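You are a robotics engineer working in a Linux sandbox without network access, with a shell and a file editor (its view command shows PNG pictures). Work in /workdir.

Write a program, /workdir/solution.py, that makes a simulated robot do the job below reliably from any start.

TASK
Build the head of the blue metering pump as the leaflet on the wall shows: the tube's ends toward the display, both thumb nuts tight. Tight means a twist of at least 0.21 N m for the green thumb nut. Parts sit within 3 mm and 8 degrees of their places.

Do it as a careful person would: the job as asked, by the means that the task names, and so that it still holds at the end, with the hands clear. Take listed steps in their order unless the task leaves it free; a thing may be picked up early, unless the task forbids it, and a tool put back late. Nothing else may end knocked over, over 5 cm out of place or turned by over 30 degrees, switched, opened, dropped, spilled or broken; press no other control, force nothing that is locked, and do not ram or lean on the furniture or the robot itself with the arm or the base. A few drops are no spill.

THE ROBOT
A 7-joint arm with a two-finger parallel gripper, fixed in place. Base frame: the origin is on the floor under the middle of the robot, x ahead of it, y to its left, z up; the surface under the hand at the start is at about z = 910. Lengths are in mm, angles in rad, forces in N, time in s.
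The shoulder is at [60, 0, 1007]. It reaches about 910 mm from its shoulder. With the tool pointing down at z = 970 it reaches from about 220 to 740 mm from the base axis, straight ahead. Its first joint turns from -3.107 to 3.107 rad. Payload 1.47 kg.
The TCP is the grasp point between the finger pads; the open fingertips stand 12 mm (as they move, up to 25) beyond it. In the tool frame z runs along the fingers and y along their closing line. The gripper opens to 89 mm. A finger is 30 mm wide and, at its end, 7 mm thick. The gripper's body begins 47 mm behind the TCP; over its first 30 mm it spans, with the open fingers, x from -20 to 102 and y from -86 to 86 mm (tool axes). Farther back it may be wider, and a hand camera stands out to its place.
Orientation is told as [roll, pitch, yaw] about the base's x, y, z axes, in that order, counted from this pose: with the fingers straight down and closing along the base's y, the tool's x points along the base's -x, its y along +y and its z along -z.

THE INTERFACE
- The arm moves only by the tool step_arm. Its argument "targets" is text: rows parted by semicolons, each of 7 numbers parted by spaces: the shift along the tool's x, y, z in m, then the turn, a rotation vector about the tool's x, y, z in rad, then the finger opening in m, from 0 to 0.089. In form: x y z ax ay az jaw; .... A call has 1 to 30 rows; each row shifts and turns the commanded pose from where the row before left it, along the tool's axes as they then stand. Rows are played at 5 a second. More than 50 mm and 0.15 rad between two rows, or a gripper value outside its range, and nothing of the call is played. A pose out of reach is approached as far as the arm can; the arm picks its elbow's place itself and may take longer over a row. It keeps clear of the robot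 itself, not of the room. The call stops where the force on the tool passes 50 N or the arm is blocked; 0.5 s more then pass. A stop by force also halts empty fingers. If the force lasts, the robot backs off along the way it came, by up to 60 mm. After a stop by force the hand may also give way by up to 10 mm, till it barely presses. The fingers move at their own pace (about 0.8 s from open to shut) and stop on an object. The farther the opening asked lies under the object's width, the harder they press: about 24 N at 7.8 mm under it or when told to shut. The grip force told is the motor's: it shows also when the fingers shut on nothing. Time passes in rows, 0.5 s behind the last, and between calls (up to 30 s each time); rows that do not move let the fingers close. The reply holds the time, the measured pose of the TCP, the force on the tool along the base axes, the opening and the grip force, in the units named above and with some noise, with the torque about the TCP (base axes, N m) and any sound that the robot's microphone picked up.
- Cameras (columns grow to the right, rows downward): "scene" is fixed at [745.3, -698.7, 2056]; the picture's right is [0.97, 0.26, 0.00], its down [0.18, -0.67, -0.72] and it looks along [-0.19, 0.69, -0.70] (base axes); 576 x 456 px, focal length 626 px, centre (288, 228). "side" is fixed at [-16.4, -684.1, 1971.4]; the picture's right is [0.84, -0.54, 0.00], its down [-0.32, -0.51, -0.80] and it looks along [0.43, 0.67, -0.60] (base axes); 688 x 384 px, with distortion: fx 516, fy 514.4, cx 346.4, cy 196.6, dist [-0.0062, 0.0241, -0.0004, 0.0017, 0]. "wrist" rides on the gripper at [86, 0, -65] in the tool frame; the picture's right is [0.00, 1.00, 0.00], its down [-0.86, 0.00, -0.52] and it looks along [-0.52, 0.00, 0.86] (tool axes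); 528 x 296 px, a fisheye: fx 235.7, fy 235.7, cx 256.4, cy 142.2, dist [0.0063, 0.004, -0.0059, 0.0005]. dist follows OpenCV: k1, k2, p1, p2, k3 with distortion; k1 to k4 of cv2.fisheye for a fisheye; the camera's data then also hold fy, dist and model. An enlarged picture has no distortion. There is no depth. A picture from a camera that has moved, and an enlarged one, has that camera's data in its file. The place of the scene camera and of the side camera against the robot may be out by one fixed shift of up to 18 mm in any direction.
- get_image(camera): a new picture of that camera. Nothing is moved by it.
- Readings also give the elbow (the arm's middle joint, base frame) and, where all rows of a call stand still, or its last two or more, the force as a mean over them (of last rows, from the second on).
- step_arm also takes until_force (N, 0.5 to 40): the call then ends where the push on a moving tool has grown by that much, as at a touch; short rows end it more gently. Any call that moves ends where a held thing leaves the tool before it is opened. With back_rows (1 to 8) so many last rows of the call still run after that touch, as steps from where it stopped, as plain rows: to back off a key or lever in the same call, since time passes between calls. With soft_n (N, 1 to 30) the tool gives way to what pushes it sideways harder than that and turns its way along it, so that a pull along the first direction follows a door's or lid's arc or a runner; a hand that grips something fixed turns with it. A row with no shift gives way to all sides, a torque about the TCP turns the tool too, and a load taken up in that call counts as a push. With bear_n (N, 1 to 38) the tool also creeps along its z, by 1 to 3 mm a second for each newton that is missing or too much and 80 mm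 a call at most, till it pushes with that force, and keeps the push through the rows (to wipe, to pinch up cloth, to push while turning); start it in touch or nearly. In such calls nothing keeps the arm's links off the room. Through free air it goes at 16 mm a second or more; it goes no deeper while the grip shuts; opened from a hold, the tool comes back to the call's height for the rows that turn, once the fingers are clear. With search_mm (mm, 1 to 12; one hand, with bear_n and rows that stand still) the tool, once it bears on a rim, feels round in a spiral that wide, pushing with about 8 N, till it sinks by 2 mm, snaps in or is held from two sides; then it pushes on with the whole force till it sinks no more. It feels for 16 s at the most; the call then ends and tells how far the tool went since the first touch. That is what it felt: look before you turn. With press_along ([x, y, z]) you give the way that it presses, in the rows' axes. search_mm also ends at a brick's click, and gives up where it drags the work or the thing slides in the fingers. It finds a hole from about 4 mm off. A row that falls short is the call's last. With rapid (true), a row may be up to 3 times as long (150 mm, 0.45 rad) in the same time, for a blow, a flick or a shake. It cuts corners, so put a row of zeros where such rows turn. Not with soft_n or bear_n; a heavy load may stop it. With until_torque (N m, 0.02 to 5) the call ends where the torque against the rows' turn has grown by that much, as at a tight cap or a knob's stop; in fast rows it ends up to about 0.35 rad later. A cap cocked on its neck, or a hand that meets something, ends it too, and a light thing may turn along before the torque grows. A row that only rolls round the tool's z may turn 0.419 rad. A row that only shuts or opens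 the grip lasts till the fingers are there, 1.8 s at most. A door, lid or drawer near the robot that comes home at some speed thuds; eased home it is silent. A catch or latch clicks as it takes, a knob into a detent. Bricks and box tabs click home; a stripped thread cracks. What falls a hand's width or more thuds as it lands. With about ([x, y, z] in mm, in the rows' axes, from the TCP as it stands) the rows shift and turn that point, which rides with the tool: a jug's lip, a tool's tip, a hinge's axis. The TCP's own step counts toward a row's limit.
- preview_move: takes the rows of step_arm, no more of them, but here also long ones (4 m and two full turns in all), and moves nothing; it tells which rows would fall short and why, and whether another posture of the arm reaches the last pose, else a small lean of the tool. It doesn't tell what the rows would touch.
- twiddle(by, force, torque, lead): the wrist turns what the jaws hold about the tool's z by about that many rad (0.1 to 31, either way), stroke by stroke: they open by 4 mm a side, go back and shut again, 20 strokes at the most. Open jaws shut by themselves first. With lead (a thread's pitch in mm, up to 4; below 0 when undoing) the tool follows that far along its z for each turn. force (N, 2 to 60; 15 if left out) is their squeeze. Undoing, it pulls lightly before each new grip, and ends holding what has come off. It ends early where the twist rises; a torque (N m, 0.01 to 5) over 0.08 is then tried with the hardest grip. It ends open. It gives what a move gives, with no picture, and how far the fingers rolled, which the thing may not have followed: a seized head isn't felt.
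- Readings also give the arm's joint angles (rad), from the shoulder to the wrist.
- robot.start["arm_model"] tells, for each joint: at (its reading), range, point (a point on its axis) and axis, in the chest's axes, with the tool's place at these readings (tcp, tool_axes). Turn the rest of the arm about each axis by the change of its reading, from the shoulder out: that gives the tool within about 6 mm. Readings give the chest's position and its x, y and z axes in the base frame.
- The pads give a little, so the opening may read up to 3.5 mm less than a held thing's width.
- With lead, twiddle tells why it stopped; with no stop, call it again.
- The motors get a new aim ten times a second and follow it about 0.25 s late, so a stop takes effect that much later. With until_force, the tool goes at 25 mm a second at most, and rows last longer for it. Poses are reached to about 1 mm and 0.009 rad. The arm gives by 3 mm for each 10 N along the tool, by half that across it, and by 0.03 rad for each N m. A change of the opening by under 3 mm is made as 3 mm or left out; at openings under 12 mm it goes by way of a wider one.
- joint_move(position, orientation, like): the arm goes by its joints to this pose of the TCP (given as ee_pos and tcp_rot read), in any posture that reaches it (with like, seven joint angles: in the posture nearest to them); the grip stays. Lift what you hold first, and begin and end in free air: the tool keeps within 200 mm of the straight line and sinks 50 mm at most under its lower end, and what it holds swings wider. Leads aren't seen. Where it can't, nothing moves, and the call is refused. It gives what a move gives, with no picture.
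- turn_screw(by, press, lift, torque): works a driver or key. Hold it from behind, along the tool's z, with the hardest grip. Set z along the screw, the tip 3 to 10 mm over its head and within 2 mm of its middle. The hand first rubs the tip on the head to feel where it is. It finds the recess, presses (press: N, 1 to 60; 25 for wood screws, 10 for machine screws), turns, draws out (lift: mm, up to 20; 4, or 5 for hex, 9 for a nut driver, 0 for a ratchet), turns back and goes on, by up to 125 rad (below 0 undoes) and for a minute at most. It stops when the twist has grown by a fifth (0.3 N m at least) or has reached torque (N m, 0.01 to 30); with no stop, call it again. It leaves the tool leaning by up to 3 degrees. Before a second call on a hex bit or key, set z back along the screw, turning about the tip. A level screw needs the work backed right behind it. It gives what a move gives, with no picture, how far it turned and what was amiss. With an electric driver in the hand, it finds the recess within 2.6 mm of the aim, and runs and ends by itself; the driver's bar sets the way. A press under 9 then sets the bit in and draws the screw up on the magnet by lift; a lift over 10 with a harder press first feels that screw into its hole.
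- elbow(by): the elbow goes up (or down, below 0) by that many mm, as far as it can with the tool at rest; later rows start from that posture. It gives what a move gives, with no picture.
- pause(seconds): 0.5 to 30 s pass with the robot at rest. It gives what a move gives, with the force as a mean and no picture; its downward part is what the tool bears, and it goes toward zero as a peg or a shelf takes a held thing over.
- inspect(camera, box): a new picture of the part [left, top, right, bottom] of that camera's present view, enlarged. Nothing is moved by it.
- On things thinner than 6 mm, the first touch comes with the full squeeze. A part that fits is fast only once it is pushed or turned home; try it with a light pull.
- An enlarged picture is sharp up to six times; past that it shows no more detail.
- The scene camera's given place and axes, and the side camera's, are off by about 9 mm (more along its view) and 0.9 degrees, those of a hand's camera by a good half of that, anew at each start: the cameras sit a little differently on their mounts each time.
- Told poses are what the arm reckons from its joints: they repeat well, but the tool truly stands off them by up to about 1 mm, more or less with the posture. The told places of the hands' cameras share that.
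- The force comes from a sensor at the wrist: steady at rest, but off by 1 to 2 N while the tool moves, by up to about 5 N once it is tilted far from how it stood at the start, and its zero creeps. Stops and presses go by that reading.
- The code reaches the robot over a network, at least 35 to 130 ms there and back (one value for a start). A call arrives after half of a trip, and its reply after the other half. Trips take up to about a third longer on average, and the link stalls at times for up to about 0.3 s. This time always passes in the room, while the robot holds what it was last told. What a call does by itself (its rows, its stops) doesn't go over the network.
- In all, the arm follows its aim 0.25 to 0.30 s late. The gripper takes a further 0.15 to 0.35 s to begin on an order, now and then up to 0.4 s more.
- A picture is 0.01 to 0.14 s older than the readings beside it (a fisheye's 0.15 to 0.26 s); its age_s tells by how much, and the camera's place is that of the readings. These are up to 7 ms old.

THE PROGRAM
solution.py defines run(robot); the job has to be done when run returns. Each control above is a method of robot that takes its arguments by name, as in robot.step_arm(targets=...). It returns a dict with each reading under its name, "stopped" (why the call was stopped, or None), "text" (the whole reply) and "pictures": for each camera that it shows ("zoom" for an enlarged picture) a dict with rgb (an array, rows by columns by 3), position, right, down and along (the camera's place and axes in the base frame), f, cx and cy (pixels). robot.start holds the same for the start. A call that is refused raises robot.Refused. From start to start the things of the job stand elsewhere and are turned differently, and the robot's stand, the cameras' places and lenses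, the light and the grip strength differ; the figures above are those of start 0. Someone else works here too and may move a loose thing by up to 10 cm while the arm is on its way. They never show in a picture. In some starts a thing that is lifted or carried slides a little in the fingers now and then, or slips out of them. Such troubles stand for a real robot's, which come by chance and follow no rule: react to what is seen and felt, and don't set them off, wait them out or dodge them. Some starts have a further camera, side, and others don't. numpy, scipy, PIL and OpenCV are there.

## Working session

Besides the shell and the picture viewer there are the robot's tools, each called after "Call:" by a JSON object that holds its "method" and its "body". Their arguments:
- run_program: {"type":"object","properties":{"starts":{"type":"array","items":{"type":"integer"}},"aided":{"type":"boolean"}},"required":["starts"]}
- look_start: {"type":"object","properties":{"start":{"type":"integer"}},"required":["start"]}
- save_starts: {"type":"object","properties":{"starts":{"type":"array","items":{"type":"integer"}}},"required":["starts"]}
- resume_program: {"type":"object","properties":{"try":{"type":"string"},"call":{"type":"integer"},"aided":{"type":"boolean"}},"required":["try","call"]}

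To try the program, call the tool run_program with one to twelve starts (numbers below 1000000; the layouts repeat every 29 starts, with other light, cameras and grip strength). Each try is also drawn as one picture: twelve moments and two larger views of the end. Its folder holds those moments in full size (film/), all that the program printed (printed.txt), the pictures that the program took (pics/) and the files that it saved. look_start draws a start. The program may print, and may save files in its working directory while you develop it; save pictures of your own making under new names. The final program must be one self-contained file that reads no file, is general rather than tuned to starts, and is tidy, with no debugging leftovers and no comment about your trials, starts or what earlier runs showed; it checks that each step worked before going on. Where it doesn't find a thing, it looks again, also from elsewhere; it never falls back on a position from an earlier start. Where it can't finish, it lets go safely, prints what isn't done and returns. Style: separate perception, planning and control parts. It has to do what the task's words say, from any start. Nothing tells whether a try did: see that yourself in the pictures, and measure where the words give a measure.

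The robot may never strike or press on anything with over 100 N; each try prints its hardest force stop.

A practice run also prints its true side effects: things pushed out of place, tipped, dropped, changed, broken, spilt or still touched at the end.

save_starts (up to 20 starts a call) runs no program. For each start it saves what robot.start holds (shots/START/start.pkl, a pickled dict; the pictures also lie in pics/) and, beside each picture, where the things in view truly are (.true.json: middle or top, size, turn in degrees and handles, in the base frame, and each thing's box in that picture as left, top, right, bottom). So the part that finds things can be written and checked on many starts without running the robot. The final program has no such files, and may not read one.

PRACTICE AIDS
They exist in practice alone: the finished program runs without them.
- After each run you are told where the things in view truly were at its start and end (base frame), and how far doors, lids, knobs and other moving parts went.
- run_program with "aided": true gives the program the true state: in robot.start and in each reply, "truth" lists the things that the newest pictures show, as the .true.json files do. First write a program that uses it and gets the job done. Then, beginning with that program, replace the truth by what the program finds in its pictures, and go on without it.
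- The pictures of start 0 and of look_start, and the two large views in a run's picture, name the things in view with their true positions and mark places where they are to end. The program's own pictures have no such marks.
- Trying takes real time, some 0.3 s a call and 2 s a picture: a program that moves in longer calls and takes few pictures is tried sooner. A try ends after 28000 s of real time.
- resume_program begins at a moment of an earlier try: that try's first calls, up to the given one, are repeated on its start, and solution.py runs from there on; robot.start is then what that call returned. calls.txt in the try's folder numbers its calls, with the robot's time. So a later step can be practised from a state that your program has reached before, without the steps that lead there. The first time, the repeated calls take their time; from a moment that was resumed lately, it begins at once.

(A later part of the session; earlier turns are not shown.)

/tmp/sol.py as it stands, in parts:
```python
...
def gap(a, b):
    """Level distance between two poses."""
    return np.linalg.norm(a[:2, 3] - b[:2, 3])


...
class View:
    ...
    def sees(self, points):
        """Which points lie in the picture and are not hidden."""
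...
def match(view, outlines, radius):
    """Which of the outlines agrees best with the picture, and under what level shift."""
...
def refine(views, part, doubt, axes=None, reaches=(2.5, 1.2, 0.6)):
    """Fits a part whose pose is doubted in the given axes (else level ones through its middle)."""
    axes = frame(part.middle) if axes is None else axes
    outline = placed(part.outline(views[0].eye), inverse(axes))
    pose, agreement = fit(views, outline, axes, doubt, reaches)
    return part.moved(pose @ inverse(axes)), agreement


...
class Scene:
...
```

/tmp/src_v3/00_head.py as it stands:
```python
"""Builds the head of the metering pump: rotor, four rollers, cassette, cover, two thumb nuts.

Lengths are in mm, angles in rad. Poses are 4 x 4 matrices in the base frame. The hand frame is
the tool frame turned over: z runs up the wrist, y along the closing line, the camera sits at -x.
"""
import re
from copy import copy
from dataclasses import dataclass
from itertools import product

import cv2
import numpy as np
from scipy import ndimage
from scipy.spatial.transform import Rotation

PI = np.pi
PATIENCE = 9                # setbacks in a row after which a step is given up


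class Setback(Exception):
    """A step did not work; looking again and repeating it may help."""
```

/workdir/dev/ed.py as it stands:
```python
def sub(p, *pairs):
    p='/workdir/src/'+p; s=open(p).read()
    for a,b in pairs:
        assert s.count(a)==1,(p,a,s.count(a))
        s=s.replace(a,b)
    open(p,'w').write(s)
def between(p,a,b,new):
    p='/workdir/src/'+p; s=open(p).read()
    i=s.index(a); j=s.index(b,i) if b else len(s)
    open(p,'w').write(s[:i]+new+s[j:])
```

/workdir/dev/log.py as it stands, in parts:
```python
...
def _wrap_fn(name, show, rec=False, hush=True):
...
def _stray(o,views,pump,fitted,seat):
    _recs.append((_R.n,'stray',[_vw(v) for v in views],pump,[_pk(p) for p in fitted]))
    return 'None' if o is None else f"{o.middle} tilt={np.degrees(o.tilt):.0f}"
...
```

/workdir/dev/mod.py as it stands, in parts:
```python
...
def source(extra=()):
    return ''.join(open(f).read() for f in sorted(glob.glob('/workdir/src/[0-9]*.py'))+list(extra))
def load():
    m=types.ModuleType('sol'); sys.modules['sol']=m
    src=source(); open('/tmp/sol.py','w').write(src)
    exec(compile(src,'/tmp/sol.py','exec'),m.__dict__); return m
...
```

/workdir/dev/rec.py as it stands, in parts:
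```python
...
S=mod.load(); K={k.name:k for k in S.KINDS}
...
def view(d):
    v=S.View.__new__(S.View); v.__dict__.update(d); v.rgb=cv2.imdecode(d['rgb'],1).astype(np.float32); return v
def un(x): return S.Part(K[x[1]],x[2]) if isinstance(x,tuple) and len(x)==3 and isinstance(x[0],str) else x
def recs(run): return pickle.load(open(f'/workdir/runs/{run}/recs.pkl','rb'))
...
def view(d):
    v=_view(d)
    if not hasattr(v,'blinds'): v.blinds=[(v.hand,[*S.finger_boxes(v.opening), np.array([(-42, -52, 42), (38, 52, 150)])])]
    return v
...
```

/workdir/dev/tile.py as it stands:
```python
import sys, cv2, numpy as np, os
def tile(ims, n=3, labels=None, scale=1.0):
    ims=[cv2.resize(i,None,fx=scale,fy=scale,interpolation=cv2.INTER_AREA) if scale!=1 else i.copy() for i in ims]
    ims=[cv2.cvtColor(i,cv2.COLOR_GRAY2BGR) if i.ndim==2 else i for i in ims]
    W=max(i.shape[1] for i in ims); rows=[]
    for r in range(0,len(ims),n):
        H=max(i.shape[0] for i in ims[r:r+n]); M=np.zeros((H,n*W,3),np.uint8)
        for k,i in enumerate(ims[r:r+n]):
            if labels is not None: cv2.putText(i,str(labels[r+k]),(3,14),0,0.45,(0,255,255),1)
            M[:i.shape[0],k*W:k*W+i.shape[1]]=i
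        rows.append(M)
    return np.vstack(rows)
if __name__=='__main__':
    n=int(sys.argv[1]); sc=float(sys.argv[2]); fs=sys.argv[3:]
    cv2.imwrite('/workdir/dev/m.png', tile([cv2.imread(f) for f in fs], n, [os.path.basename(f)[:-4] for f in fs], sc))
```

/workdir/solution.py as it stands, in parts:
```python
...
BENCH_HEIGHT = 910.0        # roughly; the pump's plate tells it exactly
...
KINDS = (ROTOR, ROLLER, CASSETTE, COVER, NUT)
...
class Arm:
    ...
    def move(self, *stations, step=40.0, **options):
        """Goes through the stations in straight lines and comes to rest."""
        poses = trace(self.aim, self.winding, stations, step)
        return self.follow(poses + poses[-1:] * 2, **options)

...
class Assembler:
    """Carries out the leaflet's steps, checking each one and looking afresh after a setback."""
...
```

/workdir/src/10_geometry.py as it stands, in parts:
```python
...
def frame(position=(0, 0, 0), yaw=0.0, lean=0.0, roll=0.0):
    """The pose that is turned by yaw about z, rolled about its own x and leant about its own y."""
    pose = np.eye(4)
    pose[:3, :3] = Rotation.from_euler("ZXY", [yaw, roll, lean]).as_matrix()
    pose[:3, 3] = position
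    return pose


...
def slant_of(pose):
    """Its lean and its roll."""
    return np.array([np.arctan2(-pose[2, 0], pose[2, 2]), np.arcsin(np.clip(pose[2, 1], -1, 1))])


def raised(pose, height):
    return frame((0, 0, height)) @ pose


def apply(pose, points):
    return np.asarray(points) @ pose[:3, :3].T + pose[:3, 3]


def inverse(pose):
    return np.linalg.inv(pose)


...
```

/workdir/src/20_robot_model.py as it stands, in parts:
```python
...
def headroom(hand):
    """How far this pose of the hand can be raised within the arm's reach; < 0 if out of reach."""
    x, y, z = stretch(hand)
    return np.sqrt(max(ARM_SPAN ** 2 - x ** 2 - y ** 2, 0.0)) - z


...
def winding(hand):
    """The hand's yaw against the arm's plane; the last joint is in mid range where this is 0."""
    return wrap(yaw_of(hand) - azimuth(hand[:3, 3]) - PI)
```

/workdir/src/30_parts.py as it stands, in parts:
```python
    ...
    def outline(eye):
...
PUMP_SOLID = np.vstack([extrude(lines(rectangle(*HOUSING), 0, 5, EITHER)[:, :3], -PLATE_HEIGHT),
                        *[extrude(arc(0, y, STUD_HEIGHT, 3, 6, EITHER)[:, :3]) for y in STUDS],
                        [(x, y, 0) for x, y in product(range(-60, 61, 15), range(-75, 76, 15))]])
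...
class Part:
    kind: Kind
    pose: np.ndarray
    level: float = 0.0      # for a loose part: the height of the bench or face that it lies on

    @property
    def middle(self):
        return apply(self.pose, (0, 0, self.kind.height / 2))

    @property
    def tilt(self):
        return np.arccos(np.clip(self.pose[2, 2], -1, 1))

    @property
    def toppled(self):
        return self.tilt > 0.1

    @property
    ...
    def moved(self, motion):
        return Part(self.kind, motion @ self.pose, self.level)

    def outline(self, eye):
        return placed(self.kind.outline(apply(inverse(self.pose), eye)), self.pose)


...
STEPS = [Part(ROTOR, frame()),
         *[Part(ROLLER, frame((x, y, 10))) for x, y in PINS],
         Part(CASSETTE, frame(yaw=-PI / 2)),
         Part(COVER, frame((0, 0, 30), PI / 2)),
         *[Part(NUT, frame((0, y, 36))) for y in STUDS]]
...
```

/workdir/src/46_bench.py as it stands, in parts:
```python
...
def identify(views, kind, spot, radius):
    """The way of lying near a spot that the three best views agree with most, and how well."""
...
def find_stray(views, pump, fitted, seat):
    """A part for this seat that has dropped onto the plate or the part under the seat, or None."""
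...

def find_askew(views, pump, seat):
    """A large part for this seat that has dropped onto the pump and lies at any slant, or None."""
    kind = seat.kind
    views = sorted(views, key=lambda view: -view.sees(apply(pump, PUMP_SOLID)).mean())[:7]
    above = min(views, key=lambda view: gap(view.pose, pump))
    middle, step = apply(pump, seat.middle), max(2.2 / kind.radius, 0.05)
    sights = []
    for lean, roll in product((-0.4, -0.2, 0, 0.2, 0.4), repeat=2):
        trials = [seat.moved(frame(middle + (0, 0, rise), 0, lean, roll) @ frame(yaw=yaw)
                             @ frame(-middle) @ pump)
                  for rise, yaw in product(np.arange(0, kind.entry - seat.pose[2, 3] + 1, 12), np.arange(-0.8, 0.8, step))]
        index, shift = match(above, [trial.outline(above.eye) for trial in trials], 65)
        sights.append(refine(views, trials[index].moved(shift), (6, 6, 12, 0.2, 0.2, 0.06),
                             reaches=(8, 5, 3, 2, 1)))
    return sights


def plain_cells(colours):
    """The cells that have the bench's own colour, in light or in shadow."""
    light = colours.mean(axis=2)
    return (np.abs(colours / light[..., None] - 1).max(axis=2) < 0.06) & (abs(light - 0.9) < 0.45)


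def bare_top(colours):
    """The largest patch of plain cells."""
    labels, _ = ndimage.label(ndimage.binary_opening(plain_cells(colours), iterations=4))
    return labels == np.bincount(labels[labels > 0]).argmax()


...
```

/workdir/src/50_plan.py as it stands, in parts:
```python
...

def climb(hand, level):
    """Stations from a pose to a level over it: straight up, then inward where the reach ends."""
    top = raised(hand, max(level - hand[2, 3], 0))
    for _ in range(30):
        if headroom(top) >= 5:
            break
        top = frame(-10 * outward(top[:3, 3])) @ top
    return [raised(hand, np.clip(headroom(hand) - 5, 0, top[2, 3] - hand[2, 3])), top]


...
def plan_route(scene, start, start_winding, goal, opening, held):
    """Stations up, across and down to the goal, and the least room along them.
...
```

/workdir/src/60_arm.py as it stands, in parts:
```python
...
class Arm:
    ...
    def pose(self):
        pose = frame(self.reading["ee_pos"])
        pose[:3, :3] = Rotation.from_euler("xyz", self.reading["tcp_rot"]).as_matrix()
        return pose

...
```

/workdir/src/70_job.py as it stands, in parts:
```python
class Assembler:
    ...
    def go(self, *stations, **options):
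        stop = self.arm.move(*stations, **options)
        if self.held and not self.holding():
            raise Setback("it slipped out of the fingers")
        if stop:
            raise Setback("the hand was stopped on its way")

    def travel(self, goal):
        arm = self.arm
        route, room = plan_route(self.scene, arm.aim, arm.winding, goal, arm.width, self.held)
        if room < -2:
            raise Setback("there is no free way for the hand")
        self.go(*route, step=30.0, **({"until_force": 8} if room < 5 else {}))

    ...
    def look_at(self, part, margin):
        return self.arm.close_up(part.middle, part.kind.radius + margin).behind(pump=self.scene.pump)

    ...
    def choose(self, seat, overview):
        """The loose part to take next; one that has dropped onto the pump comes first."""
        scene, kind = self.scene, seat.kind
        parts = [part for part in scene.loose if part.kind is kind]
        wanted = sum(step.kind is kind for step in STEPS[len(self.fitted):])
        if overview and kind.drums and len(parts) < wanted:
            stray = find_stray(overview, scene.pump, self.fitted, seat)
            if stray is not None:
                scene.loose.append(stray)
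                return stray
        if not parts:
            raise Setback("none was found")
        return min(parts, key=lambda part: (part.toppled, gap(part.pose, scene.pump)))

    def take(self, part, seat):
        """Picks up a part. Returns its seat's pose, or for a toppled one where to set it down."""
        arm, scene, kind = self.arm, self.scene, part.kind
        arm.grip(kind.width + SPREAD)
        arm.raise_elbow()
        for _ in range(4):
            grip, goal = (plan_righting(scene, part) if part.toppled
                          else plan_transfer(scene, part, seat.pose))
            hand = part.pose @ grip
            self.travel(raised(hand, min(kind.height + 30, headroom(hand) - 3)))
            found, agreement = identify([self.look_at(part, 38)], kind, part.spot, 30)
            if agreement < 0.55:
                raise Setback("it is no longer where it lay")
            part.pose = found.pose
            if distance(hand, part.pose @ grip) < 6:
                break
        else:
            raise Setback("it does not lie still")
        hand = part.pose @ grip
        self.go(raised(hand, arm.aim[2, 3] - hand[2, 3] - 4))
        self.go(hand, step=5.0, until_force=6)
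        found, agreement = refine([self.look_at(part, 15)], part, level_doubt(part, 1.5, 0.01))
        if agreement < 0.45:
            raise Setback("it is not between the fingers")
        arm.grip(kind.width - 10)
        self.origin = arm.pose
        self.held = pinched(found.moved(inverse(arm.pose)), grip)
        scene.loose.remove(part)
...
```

```bash
cd /workdir && ls dev runs | head -120 && cat dev/mod.py dev/log.py dev/res.py dev/rec.py dev/t24.py dev/ed.py dev/e9.py
```

```text
dev:
e1.py
e2.py
e3.py
e4.py
e5.py
e6.py
e7.py
e8.py
e9.py
ed.py
geo1.py
geo2.py
geo3.py
geo4.py
geo5.py
jl.py
jt.py
lib.py
log.py
m.png
m0.npy
m1.png
m10.npy
m2.png
m7.npy
mod.py
montage.py
pic.py
rec.py
res.py
s1.py
t1.py
t10.py
t11.py
t12.py
t13.py
t14.py
t15.py
t16.py
t17.py
t18.py
t19.py
t2.py
t20.py
t21.py
t22.py
t23.py
t24.py
t3.py
t4.py
t5.py
t6.py
t7.py
t8.py
t9.py
tile.py
truth.py
vis.py

runs:
001_start0
003_start0
004_start0
005_start0
005_start10
005_start7
006_start4
007_start0
008_start0
009_start0
010_start0
011_start0
012_start0
013_start0
014_start0
015_start0
016_start0
017_start0
018_start0
019_start14
019_start2
020_start0
020_start1
020_start12
020_start14
020_start2
020_start5
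020_start7
020_start9
021_start0
022_start1
022_start2
022_start3
022_start4
023_start1
023_start10
023_start11
023_start12
023_start2
023_start3
023_start4
023_start5
023_start6
023_start7
023_start8
023_start9
024_start6
025_start6
026_start6
027_start12
028_start0
028_start1
028_start3
028_start5
028_start7
029_start1
030_start1
031_start1
031_start3
import glob,sys,types
def source(extra=()):
    return ''.join(open(f).read() for f in sorted(glob.glob('/workdir/src/[0-9]*.py'))+list(extra))
def load():
    m=types.ModuleType('sol'); sys.modules['sol']=m
    src=source(); open('/tmp/sol.py','w').write(src)
    exec(compile(src,'/tmp/sol.py','exec'),m.__dict__); return m
if __name__=='__main__':
    open('/workdir/solution.py','w').write(source(sys.argv[1:]).rstrip()+'\n')


# ---- development logging ----
import sys, pickle, traceback, os
np.set_printoptions(precision=2, suppress=True, linewidth=200)
def _p(T): return f"[{T[0,3]:.1f} {T[1,3]:.1f} {T[2,3]:.1f} y{np.degrees(yaw_of(T)):.0f} l{np.degrees(slant_of(T)[0]):.0f}]"
def _c(T): return change_of(T)*[1,1,1,57.3,57.3,57.3]
class _Proxy:
    def __init__(s, robot): s.r=robot; s.start=robot.start; s.Refused=robot.Refused; s.n=globals().get('_N0',0); s.t=0; s.truth=None; s.low=False
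    def __getattr__(s, name):
        def call(**k):
            r=getattr(s.r,name)(**k); s.n+=1; s.t=r.get('time_s',s.t)
            if r.get('truth'): s.truth=r['truth']
            if name not in ('inspect','get_image','preview_move'):
                with open('joints.txt','a') as f: print(s.n,name[:4],r['ee_pos'],r['tcp_rot'],r['joint angles'],r['elbow'],r['width'],r['stopped'] or '',*[l for l in r['text'].split('\n') if 'short' in l or 'reach' in l],file=f)
            snd=[l for l in r['text'].split('\n') if l.startswith('heard')]
            if r.get('stopped') or snd or name in ('twiddle','elbow') or 'search_mm' in k or 'soft_n' in k:
                print(f"  #{s.n} t={s.t} {name[:4]} {' '.join(f'{a}={b}' for a,b in k.items() if a not in ('targets','by','lead','torque'))} STOP={str(r.get('stopped')).split(';')[0][:70]} {snd or ''} {r.get('ee_pos')} w={r.get('width')} F={r.get('ft_force')}", *[l for l in r['text'].split('\n') if l.startswith('fingers')])
            if 'elbow' in r and r['elbow'][2]<1130 and not s.low: print('  LOW ELBOW',s.n,r['elbow'])
            if 'elbow' in r: s.low=r['elbow'][2]<1130
            return r
        return call
_R=None; _recs=[]; _states={}; _quiet=[0]; _A=None
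def _pk(x): return ('part',x.kind.name,x.pose.copy()) if isinstance(x,Part) else x
def _vw(v): return dict(v.__dict__,rgb=cv2.imencode('.png',v.rgb.astype(np.uint8))[1])
def _wrap_fn(name, show, rec=False, hush=True):
    f=globals()[name]
    def g(*a,**k):
        a0=[_pk(x) for x in a[1:]]
        _quiet[0]+=hush
        try: out=f(*a,**k)
        finally: _quiet[0]-=hush
        if _quiet[0]: return out
        m=show(out,*a,**k)
        if m: print(f"  #{_R.n} {name}: {m}")
        if m and rec: _recs.append((_R.n,name,_vw(a[0][0] if isinstance(a[0],list) else a[0]),[x.name if isinstance(x,Kind) else x for x in a0],[_pk(x) for x in out]))
        return out
    globals()[name]=g
def _snap(A):
    sc=A.scene
    return dict(mount=A.arm.mount,fitted=[_pk(p) for p in A.fitted],held=_pk(A.held),origin=A.origin,jaw=A.arm.jaw,aim=A.arm.aim,
                scene=sc and (sc.pump,[_pk(p) for p in sc.loose],sc.clutter.astype(np.int16),sc.walls.astype(np.int16)))
def _wrap_m(cls,name,say=True):
    f=getattr(cls,name)
    def g(self,*a,**k):
        global _A; _A=self
        if say: print(f"#{_R.n} t={_R.t} {name} {a[0].kind.name if a and hasattr(a[0],'kind') else ''} at {_p(self.arm.pose)}")
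        _states[_R.n]=(name,[_pk(x) for x in a],_snap(self))
        return f(self,*a,**k)
    setattr(cls,name,g)
def _scene(s,views,*a):
    _recs.append((_R.n,'survey',[_vw(v) for v in views],s.pump,[_pk(p) for p in s.fitted]))
    return f"pump {_p(s.pump)} "+'; '.join(p.kind.name[:3]+_p(frame(p.middle,yaw_of(p.pose),*slant_of(p.pose))) for p in s.loose)
_wrap_fn('map_bench',_scene)
_wrap_fn('identify',lambda o,v,kind,spot,r: f"{kind.name} off={o[0].pose[:2,3]-spot[:2,3]} at {o[0].middle} tilt={np.degrees(o[0].tilt):.0f} agree={o[1]:.2f}",True)
def _stray(o,views,pump,fitted,seat):
    _recs.append((_R.n,'stray',[_vw(v) for v in views],pump,[_pk(p) for p in fitted]))
    return 'None' if o is None else f"{o.middle} tilt={np.degrees(o.tilt):.0f}"
_wrap_fn('find_stray',_stray)
_wrap_fn('plan_righting',lambda o,scene,part: f"hand={_p(part.pose@o[0])} wind={winding(part.pose@o[0]):.2f} room={clearance(part.pose@o[0],hand_boxes(part.kind.width+SPREAD),scene.obstacles(part.level,part)):.1f} land={_p(o[1])} wind={winding(o[1]):.2f} room={clearance(o[1],hand_boxes(part.kind.width+SPREAD),scene.obstacles(scene.bench,part)):.1f}")
_wrap_fn('find_in_hand',lambda o,v,held: f"{held.kind.name} change={o[0].middle-held.middle} {_c(o[0].pose@inverse(held.pose))[3:]} agree={o[1]:.2f}",True)
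_wrap_fn('refine',lambda o,v,part,*a,**k: f"{part.kind.name} off={o[0].middle-part.middle} agree={o[1]:.2f}" ,True)
_f=find_seated
def find_seated(views,pump,seat,height):
    if len(views)==1: return _f(views,pump,seat,height)
    _quiet[0]+=1
    try: out=_f(views,pump,seat,height)
    finally: _quiet[0]-=1
    if out: print('  ALREADY SEATED',seat.kind.name,height)
    return out
_wrap_fn('calibrate',lambda o,*a: f"mount={_c(o[0])}")
_wrap_fn('find_plate',lambda o,*a: None if o is not None else 'NONE')
_wrap_fn('fit',lambda o,v,outline,guess,*a: f"plate change={o[0][:3,3]-guess[:3,3]} {np.degrees(yaw_of(o[0])-yaw_of(guess)):.2f} n={v[0].sees(apply(o[0],outline[:,:3])).sum()} agree={o[1]:.2f}")
_wrap_fn('plan_transfer',lambda o,scene,part,seat: f"hand={_p(part.pose@o[0])} wind={winding(part.pose@o[0]):.2f} head={headroom(part.pose@o[0]):.0f} room={clearance(part.pose@o[0],hand_boxes(part.kind.width+SPREAD),np.vstack([scene.things(but=part),scene.walls])):.1f} seat={_p(scene.pump@o[1]@o[0])}")
def _route(o,scene,start,w,goal,opening,held):
    if o[1]<8: return f"top={max(T[2,3] for T in o[0]):.0f} room={o[1]:.1f}"
_wrap_fn('plan_route',_route)
for _n in ('survey','install','insert','tighten','let_go','set_down'): _wrap_m(Assembler,_n)
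_run=run
def run(robot):
    global _R
    out=sys.stdout; sys.stdout=open('log.txt','w',buffering=1); _R=_Proxy(robot)
    try: _run(_R)
    except Exception: traceback.print_exc(file=sys.stdout); print('CRASH')
    pickle.dump(_recs,open('recs.pkl','wb')); pickle.dump(_states,open('states.pkl','wb'))
    sys.stdout=out
    print(' | '.join(l.strip().replace('; looking again','')[:60] for l in open('log.txt') if not l.startswith((' ','#')))[-500:])
"""python3 res.py run call [extra.py]: builds solution.py for resuming that run at that call."""
import sys,pickle,numpy as np,mod
run,call=sys.argv[1],int(sys.argv[2])
st=pickle.load(open(f'/workdir/runs/{run}/states.pkl','rb'))
k=max(n for n in st if n<=call); s=st[k][2]
txt=f'''
_N0={call}
_init=Assembler.__init__
def _preset(self,robot):
    _init(self,robot)
    K={{k.name:k for k in KINDS}}
    self.fitted=[Part(K[n],np.array(T)) for n,T in {[(p[1],p[2].tolist()) for p in s['fitted']]}]
    self.arm.move(*climb(self.arm.aim, BENCH_HEIGHT + 300))
Assembler.__init__=_preset
'''
open('/tmp/res_part.py','w').write(txt)
open('/workdir/solution.py','w').write(mod.source(['/tmp/res_part.py',*sys.argv[3:],'/workdir/dev/log.py']))
print('fitted',[p[1] for p in s['fitted']])
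import mod,pickle,numpy as np,cv2,glob,sys,time
from tile import tile
S=mod.load(); K={k.name:k for k in S.KINDS}
np.set_printoptions(precision=2,suppress=True,linewidth=200)
def view(d):
    v=S.View.__new__(S.View); v.__dict__.update(d); v.rgb=cv2.imdecode(d['rgb'],1).astype(np.float32); return v
def un(x): return S.Part(K[x[1]],x[2]) if isinstance(x,tuple) and len(x)==3 and isinstance(x[0],str) else x
def recs(run): return pickle.load(open(f'/workdir/runs/{run}/recs.pkl','rb'))
def draw(v,parts,crop=None,size=320):
    im=np.clip(v.rgb[...,::-1]*1.2,0,255).astype(np.uint8).copy(); px=v.project(parts[0].outline(v.eye)[:,:3])
    c=(px.max(0)+px.min(0))/2; h=crop or max((px.max(0)-px.min(0)).max()*0.7,30); s=size/2/h
    im=cv2.warpAffine(im,np.array([[s,0,size/2-s*c[0]],[0,s,size/2-s*c[1]]]),(size,size),flags=cv2.INTER_CUBIC)
    for p,col in zip(parts,[(255,0,255),(0,255,255),(255,255,0)]):
        for q in (v.project(p.outline(v.eye)[:,:3])-c)*s+size/2: cv2.circle(im,(int(q[0]*16),int(q[1]*16)),16,col,-1,cv2.LINE_AA,4)
    return im
_view=view
def view(d):
    v=_view(d)
    if not hasattr(v,'blinds'): v.blinds=[(v.hand,[*S.finger_boxes(v.opening), np.array([(-42, -52, 42), (38, 52, 150)])])]
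    return v
def P(T): return f"[{T[0,3]:.1f} {T[1,3]:.1f} {T[2,3]:.1f} y{np.degrees(S.yaw_of(T)):.0f} l{np.degrees(S.slant_of(T)[0]):.0f}]"
from rec import *
ims=[]
for k in (2,4,7,11,8):
    R=recs(f'033_start{k}'); r=[r for r in R if r[1]=='fallen'][0]
    views=[view(d) for d in r[2]]; seat=S.STEPS[len(r[4])]; t=time.time()
    out=sorted(S.find_askew(views,r[3],seat),key=lambda e:-e[1]); p=out[0][0]
    print(k,seat.kind.name,f'{time.time()-t:.0f}s',p.middle,np.degrees(S.slant_of(p.pose)),np.array([a for _,a in out[:9]]))
    ims+=[draw(views[i],[p],size=240) for i in (0,5)]
cv2.imwrite('m.png',np.vstack([np.hstack(ims[i::2]) for i in range(2)]))
def sub(p, *pairs):
    p='/workdir/src/'+p; s=open(p).read()
    for a,b in pairs:
        assert s.count(a)==1,(p,a,s.count(a))
        s=s.replace(a,b)
    open(p,'w').write(s)
def between(p,a,b,new):
    p='/workdir/src/'+p; s=open(p).read()
    i=s.index(a); j=s.index(b,i) if b else len(s)
    open(p,'w').write(s[:i]+new+s[j:])

def run(robot):
    """drop a large part over the pump"""
    A=Assembler(robot)
    plan=_DROP
    real=Assembler.travel
    def travel(self,goal):
        if self.held and self.held.kind.name==plan[0] and not hasattr(self,'dropped'):
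            self.dropped=True; arm=self.arm
            route,room=plan_route(self.scene,arm.aim,arm.winding,goal,arm.width,self.held)
            poses=trace(arm.aim,arm.winding,route,30.0)
            k=[i for i,p in enumerate(poses) if gap(p,goal)<=plan[1]+0.1][0]
            if plan[1]==0: k=len(poses)-1
            arm.follow(poses[:k+1]+[poses[k]]*2); print('DROP at',_p(arm.pose@self.held.pose),gap(arm.pose,goal))
            arm.grip(self.held.kind.width+20); self.held=None; self.let_go(); self.survey(1)
            _recs.append((_R.n,'fallen',[_vw(v) for v in self.overview],self.scene.pump,[_pk(p) for p in self.fitted]))
            raise KeyboardInterrupt
        real(self,goal)
    Assembler.travel=travel
    try: A.build()
    except KeyboardInterrupt: pass
```

```bash
cd /workdir/dev && cat > /tmp/p1.py <<'EOF'
from ed import *
sub('00_head.py',("from dataclasses import dataclass\n","from dataclasses import dataclass, replace\n"))
sub('30_parts.py',
("""    level: float = 0.0      # for a loose part: the height of the bench or face that it lies on
""","""    level: float = 0.0      # for a loose part: the height of the bench or face that it lies on
    askew: bool = False     # whether it has come to rest on other things, at any height and slant
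"""),
("""        return self.tilt > 0.1
""","""        return self.tilt > 0.1 and not self.askew
"""),
("return Part(self.kind, motion @ self.pose, self.level)","return replace(self, pose=motion @ self.pose)"))
between('46_bench.py','def find_askew','def plain_cells','''def find_askew(views, pump, seat):
    """A large part for this seat that has dropped onto the pump and rests there anyhow, or None."""
    views = sorted(views, key=lambda view: -view.sees(apply(pump, PUMP_SOLID)).mean())[:7]
    above = min(views, key=lambda view: gap(view.pose, pump))
    middle = apply(pump, seat.middle)
    part = Part(seat.kind, frame(-middle) @ pump @ seat.pose, pump[2, 3], askew=True)
    rises = np.arange(0, seat.kind.entry - seat.pose[2, 3] + 1, 12)
    yaws = np.arange(-0.8, 0.8, max(2.2 / seat.kind.radius, 0.05))
    sights = []
    for lean, roll in product(np.linspace(-0.6, 0.6, 7), repeat=2):
        trials = [part.moved(frame(middle + (0, 0, rise), 0, lean, roll) @ frame(yaw=yaw))
                  for rise, yaw in product(rises, yaws)]
        index, shift = match(above, [trial.outline(above.eye) for trial in trials], 65)
        sights.append(refine(views, trials[index].moved(shift), (6, 6, 12, 0.2, 0.2, 0.06),
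                             reaches=(8, 5, 3, 2, 1)))
    part, agreement = max(sights, key=lambda sight: sight[1])
    print([round(a,2) for _,a in sorted(sights,key=lambda s:-s[1])[:8]])
    return part if agreement > 0.55 else None


def find_again(view, part):
    """Finds a loose part from close by; one on a level face may have been moved a little."""
    if part.askew:
        return refine([view], part, (2, 2, 1, 0.02, 0.02, 0.02))
    return identify([view], part.kind, part.spot, 30)


''')
sub('50_plan.py',("def climb(hand, level):",'''def backed_off(hand, height):
    """The hand drawn up in the plane of its pads, which so pass what lies between them."""
    closing = hand[:3, 1]
    return frame(height * ((0, 0, 1) - closing[2] * closing)) @ hand


def climb(hand, level):'''))
sub('70_job.py',
("""        if overview and kind.drums and len(parts) < wanted:
            stray = find_stray(overview, scene.pump, self.fitted, seat)
""","""        if overview and len(parts) < wanted:
            stray = (find_stray(overview, scene.pump, self.fitted, seat) if kind.drums
                     else find_askew(overview, scene.pump, seat))
"""),
("self.travel(raised(hand, min(kind.height + 30, headroom(hand) - 3)))","self.travel(backed_off(hand, min(kind.height + 30, headroom(hand) - 3)))"),
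("identify([self.look_at(part, 38)], kind, part.spot, 30)","find_again(self.look_at(part, 38), part)"),
("self.go(raised(hand, arm.aim[2, 3] - hand[2, 3] - 4))","self.go(backed_off(hand, arm.aim[2, 3] - hand[2, 3] - 4))"))
EOF
PYTHONPATH=. python3 /tmp/p1.py && cat > t24.py <<'EOF'
from rec import *
ims=[]
for k in (2,4,7,11,8,14):
    R=recs(f'033_start{k}'); r=[r for r in R if r[1]=='fallen'][0]
    views=[view(d) for d in r[2]]; seat=S.STEPS[len(r[4])]; t=time.time()
    p=S.find_askew(views,r[3],seat)
    print(k,seat.kind.name,f'{time.time()-t:.0f}s',p and (p.middle,np.degrees(S.slant_of(p.pose))),flush=True)
EOF
timeout 560 python3 t24.py
```

```text
[np.float64(0.8), np.float64(0.8), np.float64(0.8), np.float64(0.8), np.float64(0.57), np.float64(0.54), np.float64(0.5), np.float64(0.48)]
2 rotor 84s (array([198.8 , 545.67, 991.24]), array([0.11, 0.26]))
[np.float64(0.9), np.float64(0.9), np.float64(0.9), np.float64(0.9), np.float64(0.9), np.float64(0.9), np.float64(0.9), np.float64(0.9)]
4 cassette 54s (array([ 465.63,  219.81, 1003.93]), array([2.39, 2.67]))
[np.float64(0.27), np.float64(0.25), np.float64(0.18), np.float64(0.16), np.float64(0.15), np.float64(0.15), np.float64(0.14), np.float64(0.13)]
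7 cassette 56s None
[np.float64(0.82), np.float64(0.82), np.float64(0.64), np.float64(0.54), np.float64(0.48), np.float64(0.47), np.float64(0.34), np.float64(0.34)]
11 cover 43s (array([ 526.85,  232.49, 1024.44]), array([-10.2 ,  11.21]))
[np.float64(0.18), np.float64(0.18), np.float64(0.16), np.float64(0.14), np.float64(0.13), np.float64(0.13), np.float64(0.12), np.float64(0.12)]
8 cassette 55s None
[np.float64(0.32), np.float64(0.3), np.float64(0.27), np.float64(0.27), np.float64(0.26), np.float64(0.26), np.float64(0.26), np.float64(0.25)]
14 cover 45s None
```

```bash
cd /workdir/dev && cat > /tmp/p1.py <<'EOF'
from ed import *
sub('46_bench.py',("np.linspace(-0.6, 0.6, 7)","np.linspace(-0.4, 0.4, 5)"),("    print([round(a,2) for _,a in sorted(sights,key=lambda s:-s[1])[:8]])\n",""))
EOF
PYTHONPATH=. python3 /tmp/p1.py
python3 - <<'EOF'
s=open('/workdir/dev/log.py').read()
s=s.replace("_wrap_fn('find_stray',_stray)\n","_wrap_fn('find_stray',_stray)\n_wrap_fn('find_askew',lambda o,views,pump,seat: _stray(o,views,pump,[],seat))\n")
open('/workdir/dev/log.py','w').write(s)
EOF
for k in 2 4 7 11 13 14; do echo $k; tail -2 ../runs/033_start$k/calls.txt | cut -c1-100; grep -n "DROP\|survey" ../runs/033_start$k/log.txt | tail -3; done; cat t23.py | head -40; grep -l plan_route t*.py
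```

```text
2
82 112.8 s step_arm
83 112.9 s inspect
2:#1 t=0 survey  at [345.2 236.5 1240.1 y0 l-0]
11:DROP at [196.7 545.8 1053.4 y-45 l-0] 47.9035021068537
13:#48 t=76.5 survey  at [186.9 506.8 1209.9 y-75 l-0]
4
255 404.3 s step_arm
256 404.4 s inspect
37:#120 t=193.4 survey  at [383.8 108.2 1209.9 y72 l-0]
70:DROP at [465.5 219.8 1043.9 y-90 l0] 0.29013700483788235
72:#221 t=367.1 survey  at [460.5 281.8 1209.7 y-90 l-0]
7
183 275.0 s step_arm
184 275.1 s inspect
2:#1 t=0 survey  at [247.7 297.7 1261.9 y0 l-0]
50:DROP at [512.0 286.0 1052.1 y-90 l-0] 16.40123675258829
52:#133 t=215.1 survey  at [506.6 224.5 1210.9 y90 l0]
11
188 297.5 s step_arm
189 297.6 s inspect
2:#1 t=0 survey  at [374.4 270.9 1214.9 y0 l0]
61:DROP at [521.3 235.6 1049.4 y90 l0] 16.722559958035614
63:#154 t=260.6 survey  at [522.0 228.5 1210.1 y-90 l17]
13
189 288.8 s step_arm
190 288.8 s inspect
2:#1 t=0 survey  at [311.0 77.7 1271.8 y-0 l-0]
63:DROP at [484.5 264.0 1058.7 y-90 l-0] 48.62651844600914
65:#155 t=252.5 survey  at [484.7 264.6 1210.0 y90 l-0]
14
188 297.2 s step_arm
189 297.4 s inspect
2:#1 t=0 survey  at [328.4 -186.0 1274.6 y-0 l-0]
61:DROP at [545.9 194.1 1048.6 y-90 l0] 80.89910594252959
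63:#154 t=258.7 survey  at [545.9 194.1 1210.1 y90 l-0]
from rec import *
ims=[]
for k in (2,4,7,8,9,11,13,14):
    R=recs(f'033_start{k}'); r=[r for r in R if r[1]=='fallen'][0]
    if k<13: vs=[view(r[2][i]) for i in (0,3,7)] ; ims+=[cv2.resize(v.rgb[...,::-1],(220,220),interpolation=cv2.INTER_AREA) for v in vs]
    else:
        s=[x for x in R if x[1]=='survey'][-1]; ims+=[cv2.resize(view(s[2][i]).rgb[:,116:412,::-1],(220,220),interpolation=cv2.INTER_AREA) for i in (5,6,7)]
cv2.imwrite('m.png',np.vstack([np.hstack(ims[i:i+6]) for i in range(0,len(ims),6)]))
t12.py
t9.py
```

```bash
cd /workdir/dev && cat > t25.py <<'EOF'
"""plan_route offline, for the held part at each recorded insert"""
from rec import *
def scene(s):
    pump,loose,cl,w=s['scene']; return S.Scene(pump,[un(p) for p in s['fitted']],[un(p) for p in loose],[],cl.astype(float),w.astype(float))
for run in sys.argv[1:]:
    st=pickle.load(open(f'/workdir/runs/{run}/states.pkl','rb'))
    out=[]
    for n,(name,a,s) in st.items():
        if name!='insert': continue
        sc=scene(s); seat=un(a[0]); held=un(s['held']); entry=held.kind.entry-seat.pose[2,3]
        goal=S.raised(sc.pump@seat.pose@S.inverse(held.pose),entry+14); t=time.time()
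        route,room=S.plan_route(sc,s['aim'],S.winding(s['aim']),goal,held.kind.width,held)
        pts=np.array([S.apply(S.inverse(sc.pump)@T,held.middle) for T in route])
        over=(abs(pts[:,0])<62+held.kind.radius*.5)&(abs(pts[:,1])<75+held.kind.radius*.5)
        L=np.linalg.norm(np.diff(pts,axis=0),axis=1)
        out.append(f"{held.kind.name[:3]} n{len(route)} top{max(T[2,3] for T in route)-goal[2,3]:.0f} r{room:.0f} over{L[over[1:]].sum():.0f}/{L.sum():.0f} {time.time()-t:.0f}s")
    print(run,' | '.join(out),flush=True)
EOF
timeout 500 python3 t25.py 032_start29 032_start30 032_start33 032_start36 032_start13
```

```text
032_start29 rot n17 top0 r15 over82/271 1s | rot n17 top0 r15 over88/268 1s | rol n18 top0 r14 over112/262 1s | rol n27 top10 r14 over114/430 1s | rol n40 top0 r14 over61/310 1s | rol n20 top10 r14 over81/352 1s | cas n36 top0 r14 over254/553 2s | cov n17 top0 r14 over108/241 1s | thu n17 top0 r14 over98/226 1s | thu n27 top0 r14 over98/300 1s
032_start30 rot n18 top0 r15 over82/311 1s | rol n17 top0 r14 over112/236 1s | rol n19 top10 r13 over100/322 1s | rol n19 top0 r14 over68/273 1s | rol n33 top10 r14 over81/400 1s | cas n22 top0 r14 over112/237 1s | cov n22 top0 r11 over106/370 1s | thu n24 top0 r14 over243/422 1s | thu n27 top0 r14 over94/473 1s
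032_start33 rot n18 top0 r15 over82/239 1s | rol n26 top0 r14 over102/221 1s | rol n40 top10 r14 over84/311 2s | rol n19 top0 r14 over54/319 1s | rol n23 top10 r14 over84/407 1s | cas n35 top0 r14 over112/435 2s | cov n21 top0 r14 over112/345 1s | thu n17 top0 r14 over80/283 1s | thu n27 top0 r14 over98/484 1s
032_start36 rot n18 top0 r15 over82/304 1s | rol n31 top0 r14 over119/304 1s | rol n22 top10 r14 over95/389 1s | rol n26 top0 r14 over68/272 1s | rol n17 top10 r14 over95/304 1s | cas n21 top0 r14 over172/382 1s | cov n23 top10 r14 over248/446 1s | cov n20 top0 r14 over106/302 1s | thu n30 top0 r14 over91/197 2s | thu n17 top0 r14 over85/271 1s
032_start13 rot n17 top0 r15 over82/272 1s | rol n26 top0 r14 over102/230 1s | rol n35 top10 r13 over101/344 2s | rol n16 top0 r14 over54/213 1s | rol n23 top10 r14 over84/385 1s | cas n25 top0 r14 over112/398 2s | cov n35 top0 r14 over112/391 2s | thu n18 top0 r14 over80/322 1s | thu n26 top0 r14 over94/467 1s
```

```bash
cd /workdir/dev && cat > res.py <<'EOF'
"""python3 res.py run:call ... [extra.py]: builds solution.py for resuming those runs at those calls."""
import sys,pickle,numpy as np,mod
table={}
for arg in [a for a in sys.argv[1:] if ':' in a]:
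    run,call=arg.split(':'); call=int(call)
    st=pickle.load(open(f'/workdir/runs/{run}/states.pkl','rb'))
    k=max(n for n in st if n<=call); s=st[k][2]
    t=[float(l.split()[1]) for l in open(f'/workdir/runs/{run}/calls.txt') if l.split()[0]==str(call)][0]
    table[t]=(call,[(p[1],p[2].tolist()) for p in s['fitted']])
    print(arg,t,'fitted',[p[1] for p in s['fitted']])
txt=f'''
_TABLE={table}
_init=Assembler.__init__
def _preset(self,robot):
    call,fitted=_TABLE[min(_TABLE,key=lambda t:abs(t-robot.start['time_s']))]
    robot.n=call
    _init(self,robot)
    K={{k.name:k for k in KINDS}}
    self.fitted=[Part(K[n],np.array(T)) for n,T in fitted]
    self.arm.move(*climb(self.arm.aim, BENCH_HEIGHT + 300))
Assembler.__init__=_preset
'''
open('/tmp/res_part.py','w').write(txt)
open('/workdir/solution.py','w').write(mod.source(['/tmp/res_part.py',*[a for a in sys.argv[1:] if ':' not in a],'/workdir/dev/log.py']))
EOF
cat > one.py <<'EOF'

_install=Assembler.install
def _one(self,step):
    _install(self,step)
    if not isinstance(step.kind.drums,list) or len([p for p in self.fitted if p.kind is step.kind])==sum(s.kind is step.kind for s in STEPS): raise SystemExit
Assembler.install=_one
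_build=Assembler.build
def _b(self):
    try: _build(self)
    except SystemExit: pass
Assembler.build=_b
EOF
python3 res.py 033_start2:48 033_start4:221 033_start11:154 033_start13:155 033_start14:154 032_start37:229 /workdir/dev/one.py; sed -n 46,50p ../runs/033_start2/calls.txt
```

```text
033_start2:48 76.5 fitted []
033_start4:221 367.1 fitted ['rotor', 'roller', 'roller', 'roller', 'roller']
033_start11:154 260.6 fitted ['rotor', 'roller', 'roller', 'roller', 'roller', 'cassette']
033_start13:155 252.5 fitted ['rotor', 'roller', 'roller', 'roller', 'roller', 'cassette']
033_start14:154 258.7 fitted ['rotor', 'roller', 'roller', 'roller', 'roller', 'cassette']
032_start37:229 387.1 fitted ['rotor', 'roller', 'roller']
46 73.2 s step_arm
47 74.5 s step_arm
48 76.5 s step_arm
49 79.0 s step_arm
50 79.1 s inspect
```

```bash
cd /workdir/dev && sed -i 's/    if not isinstance(step.kind.drums,list) or len/    if step.kind is not COVER and len/' one.py && python3 res.py 033_start2:48 033_start4:221 033_start11:154 033_start13:155 033_start14:154 032_start37:229 /workdir/dev/one.py >/dev/null
```

```text
(no output)
```

Call:
{"method": "resume_program", "body": {"try": "033_start2", "call": 48}}

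```text
start 2: the program ran to its end; ended at 804 s after 380 calls; force stops 1, the hardest at 50 N; side effects: none; picture: runs/034_start2/film.png
truly, at the start (base frame, mm): yellow pump rotor middle [9.0, 507.0, 924.0], turned 171.0 degrees; pump roller middle [435.0, 364.0, 919.0], turned -136.0 degrees; pump roller middle [143.0, 499.0, 919.0], turned -78.0 degrees; pump roller middle [258.0, 418.0, 919.0], turned -86.0 degrees; pump roller middle [175.0, 322.0, 919.0], turned 44.0 degrees; red tube cassette middle [66.0, 671.0, 925.0], turned -144.0 degrees; clear pump cover middle [192.0, 752.0, 931.0], turned -72.0 degrees; green thumb nut middle [246.0, 291.0, 918.0], turned -48.0 degrees; green thumb nut middle [139.0, 430.0, 918.0], turned 96.0 degrees; dirty beaker middle [509.0, 382.0, 946.0], turned 15.0 degrees; metering pump middle [244.0, 555.0, 971.0], turned -45.0 degrees
truly, at the end (base frame, mm): yellow pump rotor middle [199.0, 545.0, 992.0], turned 137.0 degrees; pump roller middle [435.0, 364.0, 919.0], turned -136.0 degrees; pump roller middle [143.0, 499.0, 919.0], turned -78.0 degrees; pump roller middle [258.0, 418.0, 919.0], turned -86.0 degrees; pump roller middle [175.0, 322.0, 919.0], turned 44.0 degrees; red tube cassette middle [66.0, 671.0, 925.0], turned -144.0 degrees; clear pump cover middle [192.0, 752.0, 931.0], turned -72.0 degrees; green thumb nut middle [246.0, 291.0, 918.0], turned -48.0 degrees; green thumb nut middle [139.0, 430.0, 918.0], turned 96.0 degrees; metering pump middle [244.0, 555.0, 971.0], turned -45.0 degrees; cover rest middle [192.0, 752.0, 919.0], turned -72.0 degrees; medium measuring cylinder middle [438.0, 693.0, 1010.0], turned -45.0 degrees; kitchen scale tare button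 middle [282.0, 798.0, 929.0], slid to -0.0 (shut 0.0, open 2.0); dirty beaker middle [509.0, 382.0, 946.0], turned 15.0 degrees
truly, parts that move: kitchen scale tare button slides from 0 (shut) to 2 (open) mm: -0 at the start, -0 to -0 on the way, -0 at the end
rotor: the hand was stopped on its way | rotor: the hand was stopped on its way | rotor: the hand was stopped on its way | rotor: the hand was stopped on its way | rotor: the hand was stopped on its way | rotor: the hand was stopped on its way | rotor: the hand was stopped on its way | rotor: the hand was stopped on its way | rotor: the hand was stopped on its way | Not done: rotor, roller, roller, roller, roller, cassette, c
```

Call:
{"method": "resume_program", "body": {"try": "033_start11", "call": 154}}

```text
start 11: the program ran to its end; ended at 747 s after 108 calls; force stops 0; side effects: none; picture: runs/035_start11/film.png
truly, at the start (base frame, mm): yellow pump rotor middle [318.0, 333.0, 924.0], turned -162.0 degrees; pump roller middle [363.0, 94.0, 919.0], turned -23.0 degrees; pump roller middle [394.0, 145.0, 919.0], turned -21.0 degrees; pump roller middle [454.0, 102.0, 919.0], turned -55.0 degrees; pump roller middle [480.0, -18.0, 919.0], turned -19.0 degrees; red tube cassette middle [463.0, 389.0, 925.0], turned 83.0 degrees; clear pump cover middle [611.0, 436.0, 931.0], turned -94.0 degrees; green thumb nut middle [505.0, 100.0, 918.0], turned 22.0 degrees; green thumb nut middle [409.0, -3.0, 918.0], turned -66.0 degrees; metering pump middle [515.0, 220.0, 971.0], turned -90.0 degrees; cover rest middle [611.0, 436.0, 919.0], turned -94.0 degrees; medium measuring cylinder middle [750.0, 180.0, 1010.0], turned -90.0 degrees
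truly, at the end (base frame, mm): yellow pump rotor middle [515.0, 220.0, 992.0], turned 180.0 degrees; pump roller middle [493.0, 220.0, 997.0], turned -19.0 degrees; pump roller middle [515.0, 242.0, 997.0], turned 14.0 degrees; pump roller middle [537.0, 219.0, 997.0], turned -50.0 degrees; pump roller middle [515.0, 198.0, 997.0], turned -13.0 degrees; red tube cassette middle [516.0, 220.0, 993.0], turned -90.0 degrees; clear pump cover middle [515.0, 220.0, 1011.0], turned -90.0 degrees; green thumb nut middle [515.0, 167.0, 1022.0], turned 13.0 degrees; green thumb nut middle [515.0, 273.0, 1022.0], turned -86.0 degrees; metering pump middle [515.0, 220.0, 971.0], turned -90.0 degrees; medium measuring cylinder middle [750.0, 180.0, 1010.0], turned -90.0 degrees; cover rest middle [611.0, 436.0, 919.0], turned -94.0 degrees; kitchen scale tare button middle [714.0, 365.0, 929.0], slid to -0.0 (shut 0.0, open 2.0); leaflet middle [945.0, 335.0, 1285.0], turned -90.0 degrees; kitchen scale middle [800.0, 420.0, 919.0], turned -90.0 degrees; reagent bottle cap middle [900.0, 160.0, 1040.0], turned -98.0 degrees
truly, parts that move: kitchen scale tare button slides from 0 (shut) to 2 (open) mm: -0 at the start, -0 to -0 on the way, -0 at the end
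The pump head is built.
```

```bash
cd /workdir; head -40 runs/034_start2/log.txt | cut -c1-260; echo; head -24 runs/035_start11/log.txt | cut -c1-240
```

```text
#50 t=78.1 survey  at [186.9 506.7 1209.9 y-75 l-0]
  #86 calibrate: mount=[-5.79  2.3   1.    0.2   0.1   0.3 ]
  #86 map_bench: pump [243.6 555.4 977.9 y45 l0] cov[192.9 751.3 931.0 y-72 l-0]; cas[64.7 671.9 924.9 y-144 l-0]; thu[245.8 291.6 918.0 y0 l0]; thu[138.4 430.1 918.0 y-0 l0]; rol[174.2 321.8 919.0 y0 l0]; rol[435.6 365.2 918.9 y0 l-0]; rol[257.3 418.9 919.0 y
#86 t=114.7 install rotor at [240.1 530.7 1125.6 y0 l-0]
  #86 find_askew: [198.59 545.63 991.33] tilt=0
  #88 t=147.6 elbo  STOP=None  [239.4, 530.7, 1126.2] w=65.5 F=[0.1, -0.2, 0.0]
  #88 plan_transfer: hand=[198.6 545.6 1001.1 y-73 l0] wind=0.54 head=178 room=3.2 seat=[243.6 555.4 1001.7 y-75 l-0]
  #90 refine: rotor off=[-0.1  -0.2   0.13] agree=0.93
  #92 t=156.2 step until_force=6 STOP=stopped in row 13: the force on the tool changed by as much as was ask  [197.9, 545.6, 1005.5] w=65.5 F=[-1.5, -0.8, 1.2]
rotor: the hand was stopped on its way
#92 t=156.2 let_go  at [197.9 545.6 1005.5 y-73 l1]
#93 t=158.7 survey  at [192.1 517.3 1210.8 y-73 l1]
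  #128 calibrate: mount=[-5.79  2.32  0.66  0.2   0.13  0.32]
  #128 map_bench: pump [243.8 555.3 978.2 y45 l-0] cov[192.2 751.4 931.3 y-72 l-0]; cas[65.4 672.4 925.3 y-144 l-0]; thu[246.1 291.5 918.2 y-0 l-0]; thu[138.5 430.2 918.2 y0 l0]; rol[174.9 321.5 919.2 y0 l0]; rol[435.4 364.6 919.2 y0 l-0]; rol[257.4 418.2 919.
#128 t=195.1 install rotor at [236.3 530.8 1124.1 y1 l0]
  #128 find_askew: [198.79 545.52 991.69] tilt=0
  #130 t=228.2 elbo  STOP=None  [235.9, 531.0, 1124.6] w=65.5 F=[0.0, 0.0, -0.1]
  #130 plan_transfer: hand=[198.8 545.5 1001.5 y-73 l0] wind=0.54 head=177 room=3.3 seat=[243.8 555.3 1002.0 y-75 l-0]
  #132 refine: rotor off=[-0.18  0.    0.13] agree=0.94
  #134 t=236.9 step until_force=6 STOP=stopped in row 13: the force on the tool changed by as much as was ask  [197.6, 546.3, 1005.5] w=65.5 F=[-1.3, -0.6, 1.3]
rotor: the hand was stopped on its way
#134 t=236.9 let_go  at [197.6 546.3 1005.5 y-73 l1]
#135 t=239.3 survey  at [188.9 507.6 1209.3 y-73 l1]
  #170 calibrate: mount=[-5.89  2.06  0.66  0.16  0.12  0.32]
  #170 map_bench: pump [243.7 555.4 978.1 y45 l-0] cov[193.1 751.3 931.2 y-73 l-0]; cas[65.7 672.2 925.2 y-144 l0]; thu[246.5 291.6 918.1 y0 l0]; thu[139.0 430.4 918.1 y0 l0]; rol[174.6 322.0 919.1 y-0 l0]; rol[435.4 365.2 919.1 y0 l-0]; rol[258.0 418.8 919.1 
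#170 t=275.8 install rotor at [236.3 531.3 1124.4 y1 l0]
  #170 find_askew: [198.79 545.73 991.39] tilt=0
  #172 t=309.9 elbo  STOP=None  [235.2, 531.2, 1124.5] w=65.5 F=[0.4, -0.4, 0.2]
  #172 plan_transfer: hand=[198.8 545.7 1001.2 y-58 l0] wind=0.80 head=178 room=3.1 seat=[243.7 555.4 1001.9 y-60 l-0]
  #174 refine: rotor off=[-0.63  0.01  0.71] agree=0.85
  #176 t=317.9 step until_force=6 STOP=stopped in row 11: the force on the tool changed by as much as was ask  [198.6, 546.1, 1013.2] w=65.5 F=[-0.7, -0.7, 0.9]
rotor: the hand was stopped on its way
#176 t=317.9 let_go  at [198.6 546.1 1013.2 y-58 l0]
#177 t=320.4 survey  at [190.0 508.0 1209.7 y-58 l0]
  #212 calibrate: mount=[-5.48  1.88  0.94  0.14  0.07  0.3 ]
  #212 map_bench: pump [243.6 555.5 977.9 y45 l-0] cov[192.9 751.3 931.0 y-73 l-0]; cas[65.4 671.1 925.0 y-143 l0]; thu[246.2 291.6 917.9 y-0 l-0]; thu[138.9 430.0 917.9 y-0 l0]; rol[174.5 321.7 918.9 y-0 l0]; rol[435.3 364.8 918.9 y0 l-0]; rol[257.2 418.1 918
#212 t=357.3 install rotor at [236.0 531.6 1125.3 y1 l0]
  #212 find_askew: [198.75 545.77 991.3 ] tilt=0
  #213 plan_transfer: hand=[198.8 545.7 1001.1 y-73 l0] wind=0.54 head=178 room=3.3 seat=[243.6 555.5 1001.7 y-75 l-0]
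  #215 refine: rotor off=[0.13 0.14 0.2 ] agree=0.93

#156 t=262.1 survey  at [521.9 228.5 1210.0 y-90 l17]
  #192 calibrate: mount=[ 3.89  2.   -5.58  0.05 -0.39  0.22]
  #192 map_bench: pump [514.9 220.2 978.0 y0 l-0] thu[410.1 -2.4 918.0 y0 l0]; thu[505.3 100.3 918.0 y0 l0]
#192 t=299.3 install cover at [493.0 211.9 1118.6 y-45 l0]
  #192 find_askew: [ 526.97  232.82 1024.34] tilt=15
  #193 plan_transfer: hand=[533.8 252.8 1044.0 y-98 l10] wind=0.94 head=150 room=8.0 seat=[514.9 244.2 1027.0 y-90 l-0]
  #195 refine: cover off=[-0.09 -0.19  0.41] agree=0.86
  #198 refine: cover off=[0.26 0.15 0.19] agree=0.89
#199 t=339.6 insert cover at [532.9 252.5 1044.2 y-98 l10]
  #201 fit: plate change=[0.65 0.43 0.02] 0.13 n=46 agree=0.91
  #202 find_in_hand: cover change=[0.06 0.13 0.06] [-0.01  0.08 -0.19] agree=0.95
  #209 refine: cover off=[-0.64  0.03  0.24] agree=0.86
#209 t=352.4 install thumb nut at [515.2 244.2 1068.5 y-90 l-0]
  #211 t=355.1 elbo  STOP=None  [515.2, 244.3, 1068.4] w=39.9 F=[0.0, 0.2, -0.2]
  #211 plan_transfer: hand=[491.9 86.9 940.8 y-135 l26] wind=0.59 head=446 room=15.0 seat=[502.5 154.2 1044.7 y-135 l26]
  #213 identify: thumb nut off=[-0.29 -0.19] at [505.02 100.07 918.01] tilt=0 agree=0.79
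  #216 refine: thumb nut off=[-0.01 -0.07  0.02] agree=0.60
#217 t=367.3 insert thumb nut at [492.0 86.8 940.7 y-135 l26]
  #219 fit: plate change=[-0.39 -0.27  0.07] -0.12 n=70 agree=0.89
  #220 find_in_hand: thumb nut change=[-0.08  0.22 -0.12] [ 0.01 -0.07 -0.01] agree=0.77
  #227 refine: thumb nut off=[-0.19 -0.48 -0.03] agree=0.71
#227 t=382.7 tighten thumb nut at [502.5 154.4 1080.9 y-134 l26]
  #231 t=453.6 twid  STOP=None  [515.1, 168.3, 1046.5] w=41.7 F=[0.2, -0.1, 0.1] fingers rolled: 18.326
  #232 t=515.2 twid  STOP=None  [514.0, 167.6, 1044.8] w=41.1 F=[-0.1, -0.1, 0.1] fingers rolled: 16.581
```

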